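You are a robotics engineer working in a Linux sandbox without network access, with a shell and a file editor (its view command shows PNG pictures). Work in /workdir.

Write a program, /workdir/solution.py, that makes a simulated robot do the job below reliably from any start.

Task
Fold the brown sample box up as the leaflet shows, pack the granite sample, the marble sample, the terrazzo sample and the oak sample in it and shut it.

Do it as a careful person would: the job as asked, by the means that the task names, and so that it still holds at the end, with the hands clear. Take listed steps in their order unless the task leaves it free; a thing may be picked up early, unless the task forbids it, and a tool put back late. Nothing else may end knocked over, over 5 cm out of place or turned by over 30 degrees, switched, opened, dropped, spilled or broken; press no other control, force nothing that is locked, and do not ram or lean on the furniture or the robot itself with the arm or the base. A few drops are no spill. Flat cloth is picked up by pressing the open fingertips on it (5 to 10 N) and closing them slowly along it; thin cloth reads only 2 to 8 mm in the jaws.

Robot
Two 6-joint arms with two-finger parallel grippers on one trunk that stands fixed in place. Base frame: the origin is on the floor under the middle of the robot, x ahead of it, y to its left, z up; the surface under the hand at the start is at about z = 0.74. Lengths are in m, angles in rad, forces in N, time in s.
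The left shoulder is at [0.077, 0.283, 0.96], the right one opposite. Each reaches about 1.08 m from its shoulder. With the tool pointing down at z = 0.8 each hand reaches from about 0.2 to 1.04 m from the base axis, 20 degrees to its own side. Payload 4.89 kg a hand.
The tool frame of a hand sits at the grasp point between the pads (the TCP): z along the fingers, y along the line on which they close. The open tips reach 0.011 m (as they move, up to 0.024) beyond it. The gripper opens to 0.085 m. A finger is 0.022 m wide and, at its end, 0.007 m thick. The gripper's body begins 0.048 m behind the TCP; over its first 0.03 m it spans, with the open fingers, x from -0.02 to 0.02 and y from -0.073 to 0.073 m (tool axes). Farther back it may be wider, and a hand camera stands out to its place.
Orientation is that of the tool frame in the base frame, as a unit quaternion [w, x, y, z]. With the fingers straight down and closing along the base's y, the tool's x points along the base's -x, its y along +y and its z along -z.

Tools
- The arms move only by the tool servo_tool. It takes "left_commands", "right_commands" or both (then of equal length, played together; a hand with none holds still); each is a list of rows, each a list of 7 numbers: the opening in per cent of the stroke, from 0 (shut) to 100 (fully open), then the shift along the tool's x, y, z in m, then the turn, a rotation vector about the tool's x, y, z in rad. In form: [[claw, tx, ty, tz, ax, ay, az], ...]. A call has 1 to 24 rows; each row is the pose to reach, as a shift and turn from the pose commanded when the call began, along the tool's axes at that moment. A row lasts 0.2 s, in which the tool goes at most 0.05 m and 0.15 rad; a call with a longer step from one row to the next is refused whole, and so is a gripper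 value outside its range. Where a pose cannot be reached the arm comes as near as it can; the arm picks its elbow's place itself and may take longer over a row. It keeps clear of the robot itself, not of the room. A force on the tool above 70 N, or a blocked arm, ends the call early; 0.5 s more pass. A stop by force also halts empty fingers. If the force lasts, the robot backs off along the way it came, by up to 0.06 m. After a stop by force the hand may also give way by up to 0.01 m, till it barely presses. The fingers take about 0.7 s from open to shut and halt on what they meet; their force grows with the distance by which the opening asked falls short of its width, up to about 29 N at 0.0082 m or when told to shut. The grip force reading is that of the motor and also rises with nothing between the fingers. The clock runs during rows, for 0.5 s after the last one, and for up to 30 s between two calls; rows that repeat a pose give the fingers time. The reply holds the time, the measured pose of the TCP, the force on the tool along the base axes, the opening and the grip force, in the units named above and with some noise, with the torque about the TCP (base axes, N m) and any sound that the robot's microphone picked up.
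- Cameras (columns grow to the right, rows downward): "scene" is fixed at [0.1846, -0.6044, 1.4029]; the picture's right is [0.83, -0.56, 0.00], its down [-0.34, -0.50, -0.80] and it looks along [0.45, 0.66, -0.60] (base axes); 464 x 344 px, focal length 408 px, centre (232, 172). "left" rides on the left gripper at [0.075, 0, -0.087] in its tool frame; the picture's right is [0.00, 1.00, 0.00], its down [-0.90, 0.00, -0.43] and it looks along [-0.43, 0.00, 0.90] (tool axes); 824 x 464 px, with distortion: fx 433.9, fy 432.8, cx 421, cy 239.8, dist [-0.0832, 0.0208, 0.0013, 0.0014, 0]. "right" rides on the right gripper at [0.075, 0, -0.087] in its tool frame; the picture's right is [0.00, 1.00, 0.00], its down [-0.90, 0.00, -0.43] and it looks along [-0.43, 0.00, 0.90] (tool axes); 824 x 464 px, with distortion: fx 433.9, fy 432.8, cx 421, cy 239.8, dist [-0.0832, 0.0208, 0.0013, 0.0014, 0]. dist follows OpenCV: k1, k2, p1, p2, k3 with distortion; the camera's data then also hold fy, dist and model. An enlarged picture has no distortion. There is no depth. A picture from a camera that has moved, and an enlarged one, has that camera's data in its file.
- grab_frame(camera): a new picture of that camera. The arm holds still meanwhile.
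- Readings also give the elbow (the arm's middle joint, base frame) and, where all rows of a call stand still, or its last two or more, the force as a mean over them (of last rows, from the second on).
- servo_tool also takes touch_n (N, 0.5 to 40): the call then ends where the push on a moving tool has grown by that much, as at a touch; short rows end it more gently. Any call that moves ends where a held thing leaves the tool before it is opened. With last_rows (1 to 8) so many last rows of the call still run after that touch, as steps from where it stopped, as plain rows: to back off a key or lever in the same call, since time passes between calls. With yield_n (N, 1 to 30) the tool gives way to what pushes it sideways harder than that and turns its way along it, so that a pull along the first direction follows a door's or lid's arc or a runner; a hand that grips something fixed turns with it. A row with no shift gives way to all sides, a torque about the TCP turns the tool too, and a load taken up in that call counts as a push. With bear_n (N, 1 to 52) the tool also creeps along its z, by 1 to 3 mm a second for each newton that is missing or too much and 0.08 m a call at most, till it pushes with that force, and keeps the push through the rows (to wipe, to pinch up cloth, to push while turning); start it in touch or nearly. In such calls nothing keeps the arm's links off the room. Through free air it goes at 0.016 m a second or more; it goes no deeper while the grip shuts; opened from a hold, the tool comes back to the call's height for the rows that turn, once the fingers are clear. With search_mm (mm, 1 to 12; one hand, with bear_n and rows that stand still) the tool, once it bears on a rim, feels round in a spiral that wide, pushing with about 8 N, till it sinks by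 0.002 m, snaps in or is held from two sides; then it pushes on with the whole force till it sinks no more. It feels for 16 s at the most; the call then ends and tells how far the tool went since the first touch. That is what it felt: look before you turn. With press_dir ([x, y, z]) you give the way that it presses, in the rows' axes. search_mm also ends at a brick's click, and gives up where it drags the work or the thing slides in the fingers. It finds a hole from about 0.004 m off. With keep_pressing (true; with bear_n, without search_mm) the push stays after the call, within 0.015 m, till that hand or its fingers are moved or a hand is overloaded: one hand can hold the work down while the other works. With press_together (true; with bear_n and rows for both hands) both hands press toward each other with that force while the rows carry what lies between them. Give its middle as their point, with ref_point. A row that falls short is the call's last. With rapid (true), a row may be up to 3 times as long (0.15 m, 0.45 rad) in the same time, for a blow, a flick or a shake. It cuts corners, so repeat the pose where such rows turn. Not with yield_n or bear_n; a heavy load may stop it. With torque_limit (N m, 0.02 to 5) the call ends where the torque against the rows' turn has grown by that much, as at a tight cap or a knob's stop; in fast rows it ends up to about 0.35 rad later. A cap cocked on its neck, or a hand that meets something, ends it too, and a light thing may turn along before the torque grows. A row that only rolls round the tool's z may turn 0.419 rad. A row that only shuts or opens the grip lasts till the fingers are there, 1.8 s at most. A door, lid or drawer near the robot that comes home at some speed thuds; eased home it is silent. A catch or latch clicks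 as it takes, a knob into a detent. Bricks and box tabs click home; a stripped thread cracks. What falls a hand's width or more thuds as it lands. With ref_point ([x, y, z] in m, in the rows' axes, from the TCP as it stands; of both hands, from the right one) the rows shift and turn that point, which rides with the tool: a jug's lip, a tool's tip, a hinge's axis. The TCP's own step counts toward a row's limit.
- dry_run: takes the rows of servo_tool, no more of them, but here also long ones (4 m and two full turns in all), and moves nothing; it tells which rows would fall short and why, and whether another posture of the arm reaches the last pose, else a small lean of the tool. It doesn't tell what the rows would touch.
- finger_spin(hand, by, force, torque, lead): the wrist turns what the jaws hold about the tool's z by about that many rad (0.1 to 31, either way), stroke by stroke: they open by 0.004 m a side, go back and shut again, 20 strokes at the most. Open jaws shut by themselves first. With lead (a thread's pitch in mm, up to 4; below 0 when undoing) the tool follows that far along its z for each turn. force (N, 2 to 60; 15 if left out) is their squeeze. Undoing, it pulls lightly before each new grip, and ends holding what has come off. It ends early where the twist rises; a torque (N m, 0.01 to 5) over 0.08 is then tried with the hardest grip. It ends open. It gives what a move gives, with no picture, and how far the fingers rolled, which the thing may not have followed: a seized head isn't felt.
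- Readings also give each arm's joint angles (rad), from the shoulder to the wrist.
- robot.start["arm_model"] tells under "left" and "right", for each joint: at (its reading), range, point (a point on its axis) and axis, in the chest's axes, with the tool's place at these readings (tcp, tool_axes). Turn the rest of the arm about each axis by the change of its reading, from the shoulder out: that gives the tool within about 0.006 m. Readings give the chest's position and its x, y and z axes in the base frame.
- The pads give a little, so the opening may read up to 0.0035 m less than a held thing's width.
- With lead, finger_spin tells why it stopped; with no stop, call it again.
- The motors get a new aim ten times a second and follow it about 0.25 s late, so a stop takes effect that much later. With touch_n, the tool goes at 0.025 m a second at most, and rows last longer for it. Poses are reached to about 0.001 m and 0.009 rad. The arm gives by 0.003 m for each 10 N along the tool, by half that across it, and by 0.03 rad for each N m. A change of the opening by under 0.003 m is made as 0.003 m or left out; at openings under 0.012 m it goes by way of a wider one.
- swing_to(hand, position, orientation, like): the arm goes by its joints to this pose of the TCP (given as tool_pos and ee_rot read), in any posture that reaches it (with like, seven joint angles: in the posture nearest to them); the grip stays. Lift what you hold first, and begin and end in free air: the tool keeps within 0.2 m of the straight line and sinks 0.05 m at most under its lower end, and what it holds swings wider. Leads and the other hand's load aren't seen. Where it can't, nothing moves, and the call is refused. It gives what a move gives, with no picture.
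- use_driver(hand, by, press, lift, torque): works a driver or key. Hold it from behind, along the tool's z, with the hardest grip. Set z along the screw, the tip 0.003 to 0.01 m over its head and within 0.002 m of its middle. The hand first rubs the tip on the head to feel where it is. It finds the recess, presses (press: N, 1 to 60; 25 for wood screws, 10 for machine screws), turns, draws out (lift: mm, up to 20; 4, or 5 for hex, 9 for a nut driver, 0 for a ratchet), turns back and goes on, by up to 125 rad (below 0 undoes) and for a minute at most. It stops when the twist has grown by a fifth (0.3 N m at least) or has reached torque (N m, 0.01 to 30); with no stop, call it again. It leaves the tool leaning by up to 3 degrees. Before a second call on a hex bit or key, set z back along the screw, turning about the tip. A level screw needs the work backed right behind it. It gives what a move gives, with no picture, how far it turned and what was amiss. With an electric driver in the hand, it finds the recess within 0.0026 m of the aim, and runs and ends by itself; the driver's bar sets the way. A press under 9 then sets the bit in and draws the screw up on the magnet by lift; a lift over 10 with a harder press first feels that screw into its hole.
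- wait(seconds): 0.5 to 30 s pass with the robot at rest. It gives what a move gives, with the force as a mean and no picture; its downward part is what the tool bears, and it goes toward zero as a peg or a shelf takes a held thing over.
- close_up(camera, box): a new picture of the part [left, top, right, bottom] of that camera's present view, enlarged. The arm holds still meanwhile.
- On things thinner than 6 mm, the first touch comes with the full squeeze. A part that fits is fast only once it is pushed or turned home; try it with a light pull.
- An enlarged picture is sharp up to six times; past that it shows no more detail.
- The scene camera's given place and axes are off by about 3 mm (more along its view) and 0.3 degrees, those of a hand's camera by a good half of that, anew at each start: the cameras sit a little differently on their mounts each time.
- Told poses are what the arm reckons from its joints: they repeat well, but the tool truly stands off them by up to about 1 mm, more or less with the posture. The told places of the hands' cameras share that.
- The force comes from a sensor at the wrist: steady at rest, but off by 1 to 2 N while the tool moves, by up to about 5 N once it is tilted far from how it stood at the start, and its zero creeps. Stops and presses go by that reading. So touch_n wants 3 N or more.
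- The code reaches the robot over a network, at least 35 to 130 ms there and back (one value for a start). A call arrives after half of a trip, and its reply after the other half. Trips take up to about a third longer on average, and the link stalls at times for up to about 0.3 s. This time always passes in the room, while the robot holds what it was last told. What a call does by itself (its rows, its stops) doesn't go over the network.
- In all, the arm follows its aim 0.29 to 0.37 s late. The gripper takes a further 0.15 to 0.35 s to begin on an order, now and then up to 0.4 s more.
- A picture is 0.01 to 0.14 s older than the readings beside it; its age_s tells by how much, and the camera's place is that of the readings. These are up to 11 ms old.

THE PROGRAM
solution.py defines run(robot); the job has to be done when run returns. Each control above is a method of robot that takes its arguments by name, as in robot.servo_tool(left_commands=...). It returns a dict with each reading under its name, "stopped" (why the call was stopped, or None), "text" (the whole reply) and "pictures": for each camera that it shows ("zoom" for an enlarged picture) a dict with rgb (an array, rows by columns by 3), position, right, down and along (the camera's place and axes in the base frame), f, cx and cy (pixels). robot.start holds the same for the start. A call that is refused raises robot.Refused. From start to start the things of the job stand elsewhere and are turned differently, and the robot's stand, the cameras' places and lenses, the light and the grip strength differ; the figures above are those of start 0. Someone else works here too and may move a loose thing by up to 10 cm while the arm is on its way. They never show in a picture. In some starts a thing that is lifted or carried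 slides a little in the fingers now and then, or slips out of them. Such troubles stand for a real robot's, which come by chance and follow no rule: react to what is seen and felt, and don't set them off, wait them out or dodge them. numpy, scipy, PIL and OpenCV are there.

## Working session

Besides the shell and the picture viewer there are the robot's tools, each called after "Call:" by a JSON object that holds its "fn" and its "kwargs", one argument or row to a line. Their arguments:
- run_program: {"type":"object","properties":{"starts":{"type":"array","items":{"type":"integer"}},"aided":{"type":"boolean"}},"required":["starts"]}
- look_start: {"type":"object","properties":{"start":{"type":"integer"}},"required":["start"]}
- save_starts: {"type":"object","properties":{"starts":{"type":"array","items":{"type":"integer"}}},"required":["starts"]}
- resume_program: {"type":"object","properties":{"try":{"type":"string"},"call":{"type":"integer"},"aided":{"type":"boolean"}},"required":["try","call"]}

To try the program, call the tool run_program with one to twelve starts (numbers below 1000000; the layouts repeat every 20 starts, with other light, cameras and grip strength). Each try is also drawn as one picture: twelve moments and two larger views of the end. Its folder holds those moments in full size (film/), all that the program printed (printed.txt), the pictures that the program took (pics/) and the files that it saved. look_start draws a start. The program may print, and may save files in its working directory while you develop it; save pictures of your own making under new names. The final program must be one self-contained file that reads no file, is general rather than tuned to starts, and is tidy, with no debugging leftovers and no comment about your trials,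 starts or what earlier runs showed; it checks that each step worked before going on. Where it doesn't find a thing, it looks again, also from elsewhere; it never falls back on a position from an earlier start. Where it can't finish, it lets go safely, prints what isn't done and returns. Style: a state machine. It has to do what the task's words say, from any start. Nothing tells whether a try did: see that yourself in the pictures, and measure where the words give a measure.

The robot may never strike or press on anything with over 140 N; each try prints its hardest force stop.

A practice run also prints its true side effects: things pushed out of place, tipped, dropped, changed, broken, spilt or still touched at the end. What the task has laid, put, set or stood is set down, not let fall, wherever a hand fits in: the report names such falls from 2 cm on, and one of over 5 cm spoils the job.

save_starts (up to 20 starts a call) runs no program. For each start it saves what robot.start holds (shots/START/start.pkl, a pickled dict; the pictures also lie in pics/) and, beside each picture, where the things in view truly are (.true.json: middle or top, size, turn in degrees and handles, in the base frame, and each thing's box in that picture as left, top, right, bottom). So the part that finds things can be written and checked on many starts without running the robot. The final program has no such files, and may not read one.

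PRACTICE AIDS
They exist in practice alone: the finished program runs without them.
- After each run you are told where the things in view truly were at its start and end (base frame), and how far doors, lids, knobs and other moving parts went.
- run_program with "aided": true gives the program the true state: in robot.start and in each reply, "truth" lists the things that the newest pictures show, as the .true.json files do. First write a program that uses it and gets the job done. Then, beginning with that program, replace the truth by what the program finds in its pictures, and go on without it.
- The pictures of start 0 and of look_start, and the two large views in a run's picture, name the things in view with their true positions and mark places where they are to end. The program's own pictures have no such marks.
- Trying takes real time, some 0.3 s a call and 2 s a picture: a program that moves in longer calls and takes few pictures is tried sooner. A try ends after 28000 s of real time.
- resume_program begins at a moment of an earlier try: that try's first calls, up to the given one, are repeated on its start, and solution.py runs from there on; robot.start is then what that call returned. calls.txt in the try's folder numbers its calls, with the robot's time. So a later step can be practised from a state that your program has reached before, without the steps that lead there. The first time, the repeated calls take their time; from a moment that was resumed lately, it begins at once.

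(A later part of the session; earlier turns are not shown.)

```bash
cd /workdir; ls; wc -l src/*; cat src/e_job.py
```

```text
dev
lg
pics
runs
shots
solution.py
src
src_bak1
src_bak2
start0
  245 src/a_base.py
  357 src/b_vision.py
  262 src/c_robot.py
  535 src/d_job.py
  225 src/e_job.py
  126 src/z_aid.py
 1750 total
    # ---- packing

    def grasp_pose(self, place, width, flip, height=0, gap=None):
        """The jaws span that side of a sample at a place, with the camera to the one or the other end."""
        across = U if width == SAMPLE[0] else V
        return place.pose(Z * (3 + height), pointing(-Z, flip * np.cross(across, Z)), tip(width), gap)

    def carry_way(self, grasp, drop, height, detour):
        """From a grasp up to that height, by the detour's points and round with the wrist, to above the slot."""
        spots = [grasp.point] + [self.box.to_base(point) for point in detour] + [drop.point]
        shares = [0] + [0.5] * len(detour) + [1]
        return [Pose(vec(*spot[:2], grasp.point[2] + height), between(grasp, drop, share).axes, grasp.gap)
                for spot, share in zip(spots, shares)]

    def plan_carry(self, sample, slot):
        """The lowest way on which a hand can take a sample to a slot, well clear of the leaflet if may be; or None."""
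        goal, width = self.sight.in_slot(slot), slot.width
        obstacles = self.sight.obstacles(but=sample, with_box=True)
        if obstacles.query(sample_points(goal))[0].min() < 3.5:
            return None
        place = self.box.from_base(sample.origin)
        detours = [[]] + [[vec(u, place[1], 0), vec(u, 40, 0)] for u in (175, 205, -190) if place[1] > 60]

        def room(hand, way, obstacles, load=None):
            starts = {hand: way[:1], self.other(hand): [self.parking(self.other(hand))]}
            return self.rig.margin({hand: way}, obstacles, load, starts)

        def flips(hand, place, opening, height, enough):
            ways = {flip: [self.grasp_pose(place, width, flip, z, width + opening) for z in (90, height)] for flip in (1, -1)}
            return [flip for flip, way in ways.items() if room(hand, way, obstacles) > enough]

        for hand in sorted(self.rig.hands, key=lambda h: -self.own(h) @ place):
            takes, puts = flips(hand, sample, 18, 0, 2), flips(hand, goal, 8, 8, 0)
            for berth in (24, 12, 0):
                grown = self.sight.obstacles(sample, True, berth)
                for height, detour, take, put in product((80, 110, 150, 200, 250), detours, takes, puts):
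                    grasp, drop = self.grasp_pose(sample, width, take, gap=width), self.grasp_pose(goal, width, put, 65)
                    way = self.carry_way(grasp, drop, height, detour) + [drop]
                    twist = np.linalg.norm(turn_between(grasp.axes, drop.axes))
                    if twist < 150 and room(hand, way, grown, sample_balls(width)) > 6:
                        return Carry(hand, take, put, height, detour)
        return None

    def parking(self, hand):
        return self.box.pose(vec(-60, 0, 290) + 300 * self.own(hand), gap=0)

    def pack(self):
        self.look(COVER)
        self.find_samples()
        loose, packed = self.sight.loose, self.sight.packed
        if not loose or len(packed) == len(SAMPLE_NAMES):
            return self.tuck_wings
        vacant = [slot for slot in SLOTS if slot not in packed and (slot.layer == 0 or slot._replace(layer=0) in packed)]
        strays = [sample for sample in loose if sample.origin[2] > TABLE]  # they have fallen into the box
        for slot, sample in product(vacant, strays or sorted(loose, key=lambda s: SAMPLE_NAMES.index(loose[s]))):
            plan = self.plan_carry(sample, slot)
            if plan:
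                self.carry(sample, slot, plan)
                return self.pack
        if not strays:
            raise Snag("no sample can be taken to the box")
        u, v, _ = self.box.from_base(strays[0].origin)
        packed[Slot(u, v, 0, 0, strays[0].heading - self.box.heading)] = loose.pop(strays[0])
        return self.pack

    def take_sample(self, hand, sample, width, flip):
        """Look at a sample from close by and grip it."""
        self.travel({hand: self.grasp_pose(sample, width, flip, 90, 85), self.other(hand): self.parking(self.other(hand))})
        seen = self.sight.inspect(self.sight.take(hand), sample)
        twist = (seen.heading - sample.heading + 90) % 180 - 90 if seen else 90
        if abs(twist) > 15 or seen.distance(sample) > 12:
            raise Snag("the sample is not where it was")
        place = Place(seen.x, seen.y, sample.heading + twist, height=seen.origin[2] - TABLE)
        hand.move(self.grasp_pose(place, width, flip, 30, width + 18))
        hand.approach(self.grasp_pose(place, width, flip))
        hand.set_gap(0)
        if abs(hand.gap - width) > 4:
            raise Snag("the sample is not between the fingers")
        return self.sight.loose.pop(seen)

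    def set_down(self, hand, goal):
        """Lower the sample till it rests, which is early if it has slid in the fingers."""
        hand.tare()
        for newtons in (5, 8):
            hand.move(goal._replace(point=goal.point - Z * 5, gap=None), step=6, touch=newtons, carrying=True)
            if hand.pose.point[2] < goal.point[2] + 14:
                return
        raise Snag("something is in the sample's way")

    def carry(self, sample, slot, plan):
        hand = plan.hand
        name = self.take_sample(hand, sample, slot.width, plan.take)
        grasp, drop = hand.aim, self.grasp_pose(self.sight.in_slot(slot), slot.width, plan.put)
        way = self.carry_way(grasp, drop, plan.height, plan.detour)
        try:
            hand.move(*way, drop._replace(point=drop.point + Z * 65), step=30, dwell=1, carrying=True)
            self.set_down(hand, drop)
        except Snag:
            self.rig.wait(1)
            if hand.gap > slot.width / 2:  # still held: back to where it lay
                passed = np.argmin([np.linalg.norm(pose.point[:2] - hand.aim.point[:2]) for pose in way])
                hand.move(hand.shifted(Z * (way[0].point[2] - hand.aim.point[2])), *way[passed::-1], step=30, carrying=True)
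                self.set_down(hand, grasp)
            raise
        hand.set_gap(hand.gap + 8)
        hand.move(self.nudge(hand, Z * 70), step=25)
        self.sight.packed[slot] = name

    # ---- leaflet step 8: shutting

    def wing_spot(self, s, back, lid, out=0, height=0):
        """Where a finger holds a wing tucked in, or that far outside and above it."""
        hinge, along, inward = lid_axes(back, lid)
        return hinge + 120 * along + 21 * inward + s * U * (82 + out) + Z * height

    def push_pose(self, s, lean, tilt, *station):
        """A corner of the shut fingers lies on a wing."""
        axes = pointing(-swing(swing(Z, -V, tilt), s * U, lean), -U)
        return self.box.pose(self.wing_spot(s, *station), axes, tip() + vec(11 * s, 7, 0), 0)

    def hook_pose(self, s, lean, *station, gap=40):
        """The open jaws lie round the lid's edge: one finger on a wing, the other behind the lid."""
        tilt = np.interp(sum(station[:2]), [60, 150], [0.55 * lean - 35, 10])
        outward = swing(s * U, swing(V, Z, tilt), 30)
        axes = pointing(-swing(swing(Z, -V, tilt), outward, lean), -s * outward)
        return self.box.pose(self.wing_spot(s, *station), axes, tip(gap) + vec(11 * s, -gap / 2, 0), gap)

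    def tuck_ways(self, option, *stations):
        s, lean, *push = option
        return {self.rear: [self.hook_pose(s, lean, *station) for station in stations],
                self.front: [self.push_pose(-s, *push, *station) for station in stations]}

    def tuck_wings(self):
        """Push both wings in and bring the lid over, till the side walls hold them."""
        self.look(COVER + WINGS)
        back, lid = self.folds["back"], self.folds["lid"]
        if back + lid > 130:
            return self.tuck_flap if min(self.folds[wing] for wing in WINGS) > 75 else self.reopen
        onward = [p for p in ((55, 27), (68, 31), (80, 36), (89, 42), (91, 50), (91, 63, 1.5)) if p[0] > back + 5]
        above, beside, leave = (back, lid, 40, 90), (back, lid, 40), [(91, 61, 11, 5), (91, 61, 25, 60)]

        def room(option):
            whole = self.tuck_ways(option, above, beside, (back, lid), *onward, *leave)
            return self.rig.margin(whole, self.sight.obstacles(), starts=self.tuck_ways(option, above))

        option, _ = self.choose(TUCKS, room, enough=12)
        self.snagged[option] += 1  # should the lid spring open again, another way comes first
        self.travel({hand: way[0] for hand, way in self.tuck_ways(option, above).items()})
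        self.rig.move(self.tuck_ways(option, beside), step=20, dwell=1)
        for hand in self.rig.hands:
            hand.tare()
        self.rig.move(self.tuck_ways(option, (back, lid)), step=5, dwell=1)
        self.rig.move(self.tuck_ways(option, *onward), step=8, dwell=1)
        self.rig.move(self.tuck_ways(option, *leave), step=10)
        self.folds.update(dict.fromkeys(WINGS, 88), back=90, lid=61)
        return self.tuck_wings

    def tuck_flap(self):
        """Lower the lid, back the box with one hand and guide the flap in behind the front wall with the other."""
        self.look(COVER + WINGS + ["flap"])
        back, lid, flap = (self.folds[name] for name in COVER + ["flap"])
        if back + lid < 130:
            return self.tuck_wings
        if back + lid > 165:
            return self.press_lid if flap > 78 else self.reopen
        hand, backer, edge = self.front, self.rear, tip() - 11 * U

        def on_lid(back, lid, height=0):
            hinge, along, inward = lid_axes(back, lid)
            return self.box.pose(hinge + 45 * along - (MID + height) * inward, leaning(V, 15, V), edge, 0)

        def behind(v, z):
            return self.box.pose(vec(0, v, z), leaning(V, 15, V), edge, 0)

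        def on_flap(lid, angle, height=0):
            hinge, along, inward = lid_axes(90, lid)
            point = on_panel(hinge + LID * along, along, inward, angle, 16) - height * swing(inward, -along, angle)
            return self.box.pose(point, leaning(-V, 32, -V), edge, 0)

        self.travel({backer: on_lid(back, lid, 50), hand: on_flap(68, flap, 110)})
        backer.approach(on_lid(back, lid, 10))
        backer.move(on_lid(89, min(lid, 65)), on_lid(89, 73), step=5, dwell=1)
        backer.move(on_lid(89, 73, 15), behind(108, 80), step=15)
        backer.approach(behind(104, 38))
        backer.move(behind(WALL_V, 38), step=4)
        hand.move(on_flap(68, flap, 35))
        hand.approach(on_flap(68, flap, 12))
        path = [(68, flap)] + [(68, angle, -2) for angle in (75, 90, 104) if angle > flap] + [(73, 104, -2), (78, 103, -2), (82, 98, -2)]
        hand.move(*[on_flap(*p) for p in path], step=4, dwell=1)
        hand.move(self.nudge(hand, -20 * V), self.nudge(hand, -40 * V + Z * 60), step=10)
        backer.move(self.nudge(backer, 15 * V), self.nudge(backer, 20 * V + Z * 60), step=15)
        self.folds.update(back=90, lid=81, flap=94)
        return self.tuck_flap

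    def press_lid(self):
        """Press the lid down, and look whether it stays flush with the rim."""
        hand, spot = self.front, vec(0, -55, 0)
        self.travel({hand: self.pin_pose(hand, spot, 110)})
        hand.tare()
        hand.move(self.pin_pose(hand, spot, RIM - 0.5), step=4, dwell=1, touch=12)
        self.rig.wait(CREEP)
        hand.move(self.nudge(hand, Z * 20), step=10)
        self.folds.update(back=88, lid=91, flap=89)
        self.look(COVER + ["flap"])
        if self.folds["flap"] < 78:
            return self.reopen
        return None if self.folds["back"] + self.folds["lid"] > 176.5 else self.press_lid

    def reopen(self):
        """A wing or the flap has stayed outside: lift the lid by the flap till it springs open."""
        hand, axes = self.front, leaning(-V, 55, -U)

        def under(v, z):
            return self.box.pose(vec(0, v, z), axes, tip_edge(axes, V), 0)

        self.travel({hand: under(-150, 70)})
        hand.approach(under(-150, 28), under(-125, 28))
        hand.move(under(-91, 28), under(-91, 58), under(-80, 80), under(-58, 124), under(-14, 175), step=8)
        hand.move(under(-80, 190), step=20)
        self.folds.update(dict.fromkeys(WINGS, 62), back=46, lid=38, flap=55)
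        return self.fold_wings


def run(robot):
    Job(robot).run()
```

```bash
cd /workdir; cat src/a_base.py src/c_robot.py
```

```text
"""Fold the sample box as the leaflet shows, pack the four samples in it and shut it.

Lengths are in mm and angles in degrees; only Rig and View speak the robot's units.
The work is laid out in the box's own frame: u leads away from the robot, v toward the
lid and z up from the table. The "front" hand is the one on the side of the front wall,
the "rear" hand the one on the side of the lid.
"""
import re
from collections import Counter, namedtuple
from contextlib import suppress
from itertools import product

import cv2
import numpy as np
from scipy import ndimage
from scipy.spatial import cKDTree
from scipy.spatial.distance import cdist
from scipy.spatial.transform import Rotation

U, V, Z = np.eye(3)
TABLE = 740.0
NEAR, FAR = -1, 1


class Snag(Exception):
    """A step did not go as it should; the hands back off and it is tried again."""


def best(options, merit_of, enough):
    """The first option whose merit is enough, else the one with most; and that merit."""
    rated = []
    for option in options:
        rated.append((option, merit_of(option)))
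        if rated[-1][1] >= enough:
            break
    return max(rated, key=lambda pair: pair[1])


# ------------------------------------------------------------------ geometry

def vec(*xs):
    return np.array(xs, float)


def unit(v):
    return v / np.linalg.norm(v)


def sin(deg):
    return np.sin(np.radians(deg))


def cos(deg):
    return np.cos(np.radians(deg))


def swing(a, b, deg):
    """The direction a, turned by deg toward b."""
    return a * cos(deg) + b * sin(deg)


def turn(rotvec):
    """The matrix of a rotation vector in degrees."""
    return cv2.Rodrigues(np.radians(rotvec))[0]


def turn_between(a, b):
    """The rotation vector, in the axes a, that turns them into the axes b."""
    return np.degrees(Rotation.from_matrix(a.T @ b).as_rotvec())


Pose = namedtuple("Pose", "point axes gap")  # of a TCP in the base frame; gap None keeps the opening


def between(a, b, share):
    return Pose(a.point + (b.point - a.point) * share, a.axes @ turn(turn_between(a.axes, b.axes) * share), b.gap)


def interpolate(starts, ways, step, twist):
    """Cut the hands' ways, which run side by side, into steps of at most that length and turn."""
    now, steps = {hand: starts[hand] for hand in ways}, []
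    for i in range(max(map(len, ways.values()))):
        goal = {hand: way[min(i, len(way) - 1)] for hand, way in ways.items()}
        goal = {hand: p if p.gap is not None else p._replace(gap=now[hand].gap) for hand, p in goal.items()}
        count = max(max(np.linalg.norm(goal[h].point - now[h].point) / step,
                        np.linalg.norm(turn_between(now[h].axes, goal[h].axes)) / twist) for h in ways)
        count = max(1, int(np.ceil(count)))
        steps += [{h: between(now[h], goal[h], (j + 1) / count) for h in ways} for j in range(count)]
        now = goal
    return steps


def pointing(along, camera):
    """Tool axes with the fingers along a direction and the camera as near as may be to a side."""
    z = unit(along)
    x = unit(camera - z * (camera @ z))
    return np.c_[x, np.cross(z, x), z]


def leaning(toward, deg, camera):
    """Tool axes with the fingers down and the wrist leaning toward a side."""
    return pointing(-swing(Z, toward, deg), camera)


DOWN = pointing(-Z, -U)


def tip(gap=0):
    """The middle between the fingertips, in tool axes."""
    return vec(0, 0, np.interp(gap, [0, 20, 43, 60, 75, 85], [24, 24, 22, 19, 15, 11.5]))


def tip_edge(axes, toward):
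    """The point of the shut fingertips that lies farthest in a direction, in tool axes."""
    x, y, _ = toward @ axes
    return tip() + vec(11 * np.sign(x) * (abs(x) > 0.02), 7 * np.sign(y) * (abs(y) > 0.02), 0)


# ------------------------------------------------------------------ the box

CARD = 2.9
MID = CARD / 2
SIDE_U, WALL_V, EAR_V = 91.5, 86.5, 83.2
WALL, WALL_TOP, INNER_WALL = 49.1, 6.8, 47.7
LID, WING_U, FLAP = 163.1, 87.0, 41.0
RIM = WALL + CARD
SAMPLE = vec(48, 60, 20)
SAMPLE_NAMES = ["granite", "marble", "terrazzo", "oak"]
# Where the samples go, and which side of them the jaws span. The middle comes first, since
# the fingers need the room beside it; the upper layer is a reserve.
Slot = namedtuple("Slot", "u v width layer heading", defaults=(0, 0))
SLOTS = [Slot(0, 36, 48), Slot(0, -33, 48), Slot(53.5, 1.5, 60), Slot(-53.5, 1.5, 60), Slot(0, 36, 48, 1), Slot(0, -33, 48, 1)]
LEAFLET_LEAN = 33

Panel = namedtuple("Panel", "parent hinge outward outline")  # as it lies in the flat blank


def cut_blank():
    """The panels of the blank; those that come in pairs are named (kind, NEAR or FAR)."""
    def both_sides(half):
        return half + [(-u, v) for u, v in reversed(half)]

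    panels = {
        "floor": (None, (0, 0), V, both_sides([(91.5, -86.5), (91.5, 86.5)])),
        "front": ("floor", (0, -86.5), -V, both_sides([(93, -86.5), (93, -135.5)])),
        "top": ("front", (0, -135.5), -V, both_sides([(88.7, -135.5), (88.7, -142.3)])),
        "inner": ("top", (0, -142.3), -V, both_sides([(88.7, -142.3), (86, -190)])),
        "back": ("floor", (0, 86.5), V, both_sides([(91.7, 86.5), (91.7, 135.6)])),
        "lid": ("back", (0, 135.6), V, both_sides([(88, 135.6), (88, 298.7)])),
        "flap": ("lid", (0, 298.7), V, both_sides([(82, 298.7), (70.5, 339.5)])),
    }
    pairs = {
        "side": ("floor", (91.5, 0), U, [(91.5, -83.5), (139.2, -83.5), (139.2, 83.5), (91.5, 83.5)]),
        "front ear": ("side", (0, -83.2), -V,
                      [(94.5, -83.2), (139, -83.2), (139, -123.5), (129, -143.5), (94.5, -143.5)]),
        "back ear": ("side", (0, 83.2), V, [(94.5, 83.2), (139, 83.2), (139, 119.5), (129, 139.5), (94.5, 139.5)]),
        "tab": ("inner", (0, -190), -V, [(69, -190), (67, -193), (37, -193), (35, -190)]),
        "wing": ("lid", (87, 0), U,
                 [(87, 142), (94, 144), (102, 149), (111, 158), (119, 170), (128, 187), (128, 276), (87, 292)]),
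    }
    blank = {name: Panel(parent, vec(*hinge, MID), outward, vec(*[(u, v, MID) for u, v in outline]))
             for name, (parent, hinge, outward, outline) in panels.items()}
    for (kind, (parent, hinge, outward, outline)), s in product(pairs.items(), (NEAR, FAR)):
        flip = vec(s, 1, 1)
        blank[kind, s] = Panel((parent, s) if parent in pairs else parent, vec(*hinge, MID) * flip, outward * flip,
                               vec(*[(u, v, MID) for u, v in outline]) * flip)
    return blank


BLANK = cut_blank()
CREASES = [name for name in BLANK if name != "floor" and name[0] != "tab"]


class Place:
    """A frame on the table, mirrored if its sense is -1."""

    def __init__(self, x, y, heading, sense=1, height=0):
        self.x, self.y, self.heading, self.sense = x, y, heading, sense
        self.origin = vec(x, y, TABLE + height)
        self.axes = np.c_[swing(U, V, heading), sense * swing(V, -U, heading), Z]

    def to_base(self, points):
        return self.origin + points @ self.axes.T

    def from_base(self, points):
        return (points - self.origin) @ self.axes

    def distance(self, other):
        return np.linalg.norm(self.origin - other.origin)

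    def pose(self, point, axes=DOWN, ref=tip(), gap=None):
        """The pose that puts the tool's point ref at a point of this frame."""
        return Pose(self.to_base(point - axes @ ref), self.axes @ axes * vec(1, self.sense, 1), gap)

    def where(self, pose, ref=tip()):
        """Where in this frame a pose puts the tool's point ref."""
        return self.from_base(pose.point + pose.axes @ (ref * vec(1, self.sense, 1)))


def fold_up(folds):
    """For each panel, the rotation and shift that take it from the flat blank to these fold angles."""
    moves = {None: (np.eye(3), np.zeros(3))}
    for name, panel in BLANK.items():
        axes, shift = moves[panel.parent]
        fold = turn(vec(panel.outward[1], -panel.outward[0], 0) * folds.get(name, 0))
        moves[name] = axes @ fold, shift + axes @ (panel.hinge - fold @ panel.hinge)
    return moves


def lid_axes(back, lid):
    """The middle of the lid's hinge, the way along the lid and the normal on its inner face."""
    return vec(0, WALL_V, MID) + WALL * swing(V, Z, back), swing(V, Z, back + lid), swing(Z, -V, back + lid)


def on_panel(hinge, outward, inward, angle, reach):
    """The point of a panel's outer face at that reach from its hinge, when folded toward inward."""
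    return hinge + reach * swing(outward, inward, angle) - MID * swing(inward, -outward, angle)


def box_solids(place, folds):
    """The corners of each panel, in the base frame."""
    moves = fold_up(folds)
    return [place.to_base(np.vstack([panel.outline - Z * MID, panel.outline + Z * MID]) @ moves[name][0].T + moves[name][1])
            for name, panel in BLANK.items()]


def sample_solids(place, depth=SAMPLE[2]):
    """The corners of a sample, from its top down to that depth."""
    return [place.to_base(np.array(list(product((-0.5, 0.5), (-0.5, 0.5), (1, 1 - depth / SAMPLE[2])))) * SAMPLE)]


def box_points(place, folds, spacing=8):
    """Points that cover the box, in the base frame."""
    moves, points = fold_up(folds), []
    for name, panel in BLANK.items():
        low, high = panel.outline.min(0), panel.outline.max(0)
        grid = product(*(np.linspace(low[i], high[i], int((high[i] - low[i]) / spacing) + 2) for i in range(2)), [MID])
        points.append(np.array(list(grid)) @ moves[name][0].T + moves[name][1])
    return place.to_base(np.vstack(points))


def sample_points(place, level=1, share=1):
    """A grid of points across that share of a sample, at a level from its bottom (0) to its top (1)."""
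    steps = np.linspace(-0.5, 0.5, 10) * share
    return place.to_base(np.array(list(product(steps, steps, [level]))) * SAMPLE)
# ------------------------------------------------------------------ the arms

def gripper_balls(gap):
    """Balls (x, y, z, radius) in tool axes that cover the gripper and its camera."""
    half, end = gap / 2, tip(gap)[2]
    balls = [(0, 0, -68, 20), (0, 0, -92, 39), (0, 0, -120, 39)]
    for s in (-1, 1):
        balls += [(0, 22 * s, -70, 20), (82, 12 * s, -97, 20), (55, 12 * s, -110, 12), (-38, 12 * s, -95, 14)]
        for x in (-1, 1):
            balls += [(7.5 * x, s * (half + 3.5), end - d, 3.5) for d in (3.5, 12, 22, 32)]
            balls += [(7 * x, s * (half + y), end - d, 7.5) for d, y in ((13, 6), (25, 11), (37, 17), (48, 23))]
            knuckle = np.linspace((s * (half + 22), end - 48), (s * (52 + 0.27 * half), -66), 4)[1:]
            balls += [(10 * x, y, z, 10) for y, z in knuckle]
    return np.array(balls, float)


def sample_balls(width):
    """Balls in tool axes that cover a sample held across that side."""
    length = SAMPLE[:2].sum() - width
    xs, ys = (np.linspace(4 - side / 2, side / 2 - 4, 5) for side in (length, width))
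    return np.array(list(product(xs, ys, tip(width)[2] - vec(1, 13), [7])))


def placed(balls, axes, shift):
    return np.c_[balls[:, :3] @ axes.T + shift, balls[:, 3]]


class Arm:
    """The kinematics of one arm, to weigh moves before they are made. Joint angles are in rad."""

    JOINTS = [0, 1, 3, 4, 5, 6]

    def __init__(self, model, chest):
        self.home = np.array(model["at"])[self.JOINTS]
        self.low, self.high = np.array(model["range"])[self.JOINTS].T
        self.pivots = (np.array(model["point"])[self.JOINTS] + chest) * 1000
        self.spindles = np.array([unit(a) for a in np.array(model["axis"], float)[self.JOINTS]])
        self.tcp = (np.array(model["tcp"]) + chest) * 1000
        self.tool = Rotation.from_matrix(np.array(model["tool_axes"]).T).as_matrix()

        def tube(a, b, radius, count):
            return np.c_[np.linspace(a, b, count), np.full(count, radius)]

        _, shoulder, elbow, first, second, _ = self.pivots
        third = self.tcp - 242 * self.tool[:, 2]
        across, onward = unit(second - first), unit(third - second)
        self.links = [
            (1, tube(shoulder, elbow + 131 * across, 88, 8)),
            (2, tube(elbow, elbow + 131 * across, 70, 3)),
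            (2, tube(elbow, first, 45, 9)),
            (2, tube(first - 20 * across, first + 50 * across, 42, 3)),
            (3, tube(second, second - 60 * across, 40, 2)),
            (3, tube(second - 25 * onward, second + 50 * onward, 42, 4)),
            (4, tube(third - 25 * self.tool[:, 2], third + 90 * self.tool[:, 2], 42, 6)),
        ]

    def chain(self, joints):
        """The rotation and shift of each link from where it is in the model."""
        axes, shift, moves = np.eye(3), np.zeros(3), []
        turns = Rotation.from_rotvec(self.spindles * (joints - self.home)[:, None]).as_matrix()
        for pivot, joint in zip(self.pivots, turns):
            axes, shift = axes @ joint, shift + axes @ (pivot - joint @ pivot)
            moves.append((axes, shift))
        return moves

    def solve(self, pose, joints):
        """The joint angles next to the given ones that reach a pose, or None."""
        for _ in range(15):
            moves = self.chain(joints)
            point, axes = moves[-1][0] @ self.tcp + moves[-1][1], moves[-1][0] @ self.tool
            error = np.r_[pose.point - point, 300 * axes @ np.radians(turn_between(axes, pose.axes))]
            if np.abs(error).max() < 1:
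                return joints
            spindles = np.array([r @ a for (r, _), a in zip(moves, self.spindles)])
            pivots = np.array([r @ p + t for (r, t), p in zip(moves, self.pivots)])
            jacobian = np.c_[np.cross(spindles, point - pivots), 300 * spindles].T
            change = np.linalg.solve(jacobian.T @ jacobian + 10 * np.eye(6), jacobian.T @ error)
            joints = np.clip(joints + np.clip(change, -0.3, 0.3), self.low, self.high)
        return None

    def slack(self, joints):
        """How far the joints are from their limits, from a stretched elbow and from a straight wrist."""
        limits = np.degrees(np.minimum(joints - self.low, self.high - joints))
        return min(limits.min(), limits[2] - 8, np.degrees(np.arcsin(abs(np.sin(joints[4])))) - 12)

    def balls(self, joints, pose):
        moves = self.chain(joints)
        return np.vstack([placed(balls, *moves[link]) for link, balls in self.links]
                         + [placed(gripper_balls(pose.gap), pose.axes, pose.point)])


class Hand:
    """One hand: its readings, the pose that it was last told, and moves of it alone."""

    def __init__(self, rig, name):
        self.rig, self.name = rig, name
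        self.arm = Arm(rig.robot.start["arm_model"][name], np.array(rig.robot.start["chest position"]))
        self.aim = self.pose
        self.zero = np.zeros(3)

    def reading(self, name):
        return np.array(self.rig.readings[f"{self.name}_{name}"], float)

    @property
    def gap(self):
        return float(self.reading("finger_gap")) * 1000

    @property
    def pose(self):
        axes = Rotation.from_quat(np.roll(self.reading("ee_rot"), -1)).as_matrix()
        return Pose(self.reading("tool_pos") * 1000, axes, self.gap)

    @property
    def joints(self):
        return self.reading("joint angles")[Arm.JOINTS]

    @property
    def force(self):
        return self.reading("contact_force") - self.zero

    def take_aim(self):
        """Count the next moves from where the hand really is."""
        self.aim = self.pose._replace(gap=self.aim.gap)

    def tare(self):
        """With the hand at rest and free, count moves and forces from here."""
        self.take_aim()
        self.zero = self.reading("contact_force")

    def shifted(self, shift, gap=None):
        return Pose(self.aim.point + shift, self.aim.axes, gap)

    def reaches(self, *way):
        joints = self.joints
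        for step in interpolate({self: self.aim}, {self: way}, 100, 25):
            joints = self.arm.solve(step[self], joints)
            if joints is None:
                return False
        return True

    def move(self, *way, **how):
        return self.rig.move({self: way}, **how)

    def set_gap(self, gap):
        self.move(self.shifted(0, gap), dwell=3)

    def approach(self, *way):
        """Go slowly where nothing should be in the way."""
        if self.move(*way, step=10, touch=10):
            raise Snag(f"the {self.name} hand met something in its way")
        self.tare()

    def bear(self, push, tolerance=2.5, alone=False):
        """Press with that force (if alone, with none across it); tell whether it was reached."""
        heed = np.eye(3) if alone else np.outer(unit(push), unit(push))
        for _ in range(5):
            missing = heed @ (push + self.force)
            if np.abs(missing).max() < tolerance:
                return True
            self.move(self.shifted(np.clip(0.36 * missing, -6, 6)), step=4, dwell=1)
        return np.abs(heed @ (push + self.force)).max() < 2 * tolerance

    def ease_off(self):
        """Take the push off without sliding."""
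        self.move(self.pose._replace(gap=None), step=5)


class Rig:
    """Both hands, moved along ways of poses."""

    ROWS = 24

    def __init__(self, robot):
        self.robot = robot
        self.readings = robot.start
        self.clicked = False
        self.left, self.right = self.hands = [Hand(self, "left"), Hand(self, "right")]

    def move(self, ways, step=45, twist=8, dwell=0, touch=None, carrying=False):
        """Move the hands along their ways together; tell whether a touch ended the move."""
        steps = interpolate({hand: hand.aim for hand in ways}, ways, step, twist)
        steps += steps[-1:] * dwell
        while steps:
            count = min(self.ROWS, int(140 / twist)) if self.turns_far(steps) else self.ROWS
            batch = steps[:count]
            orders = {f"{hand.name}_commands": [self.row(hand.aim, s[hand]) for s in batch] for hand in ways}
            if touch:
                orders["touch_n"] = touch
            try:
                self.note(self.robot.servo_tool(**orders))
            except self.robot.Refused as refusal:
                raise Snag(refusal) from refusal
            for hand in ways:
                hand.aim = batch[-1][hand]
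            why = self.readings["stopped"]
            if "out of reach" in self.readings["text"]:
                why = "a limit of the arm's reach was met"
            if why:
                row = re.search(r"row (\d+)", why)
                rest = {hand: [s.get(hand, hand.aim) for s in steps[int(row[1]) - 1 if row else 0:]] for hand in self.hands}
                for hand in self.hands:
                    hand.take_aim()
                if "held thing" in why and not carrying:  # only springy card that gave way
                    return self.move(rest, step, twist, 0, touch)
                if touch and not re.search("held thing|limit|block", why):
                    return True
                raise Snag(why)
            steps = steps[count:]
        return False

    def turns_far(self, steps):
        return any(np.linalg.norm(turn_between(hand.aim.axes, pose.axes)) > 140
                   for step in steps[:self.ROWS] for hand, pose in step.items())

    @staticmethod
    def row(start, pose):
        shift = (pose.point - start.point) @ start.axes / 1000
        rotvec = np.radians(turn_between(start.axes, pose.axes))
        return [float(x) for x in (np.clip(pose.gap / 0.85, 0, 100), *shift, *rotvec)]

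    def wait(self, seconds):
        self.note(self.robot.wait(seconds=seconds))

    def note(self, readings):
        self.readings = readings
        self.clicked |= "click" in readings["text"]

    def margin(self, ways, obstacles=None, load=None, starts=None):
        """The least room that the hands' ways leave: in mm to obstacles and the other arm, in degrees in the joints.

        load holds the balls, in tool axes, of what the moving hand carries.
        """
        poses = {hand: hand.aim for hand in self.hands}
        joints = {hand: hand.joints for hand in self.hands}
        least, steps = np.inf, []
        for moving, weigh in ([(starts, False)] if starts else []) + [(ways, True)]:
            for step in interpolate(poses, moving, 30 if weigh else 150, 15 if weigh else 30):
                poses.update(step)
                steps.append(dict(poses))
                for hand, pose in step.items():
                    joints[hand] = hand.arm.solve(pose, joints[hand])
                    if joints[hand] is None:
                        return -np.inf
                if not weigh:
                    continue
                balls = {hand: hand.arm.balls(joints[hand], poses[hand]) for hand in self.hands}
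                a, b = balls.values()
                least = min(least, (cdist(a[:, :3], b[:, :3]) - a[:, 3:] - b[:, 3]).min() - 12)
                for hand, pose in step.items() if obstacles else ():
                    own = balls[hand] if load is None else np.vstack([balls[hand], placed(load, pose.axes, pose.point)])
                    least = min(least, hand.arm.slack(joints[hand]), (obstacles.query(own[:, :3])[0] - own[:, 3]).min())
        return least - 50 if least > -10 and self.falls_short(steps) else least

    def falls_short(self, steps):
        """Ask the robot whether it would fail to reach any of these poses."""
        steps = steps[::-1][::len(steps) // self.ROWS + 1][::-1]
        orders = {f"{hand.name}_commands": [self.row(hand.aim, step[hand]) for step in steps] for hand in self.hands}
        with suppress(self.robot.Refused):
            return "fall short" in self.robot.dry_run(**orders)["text"]
        return False
```

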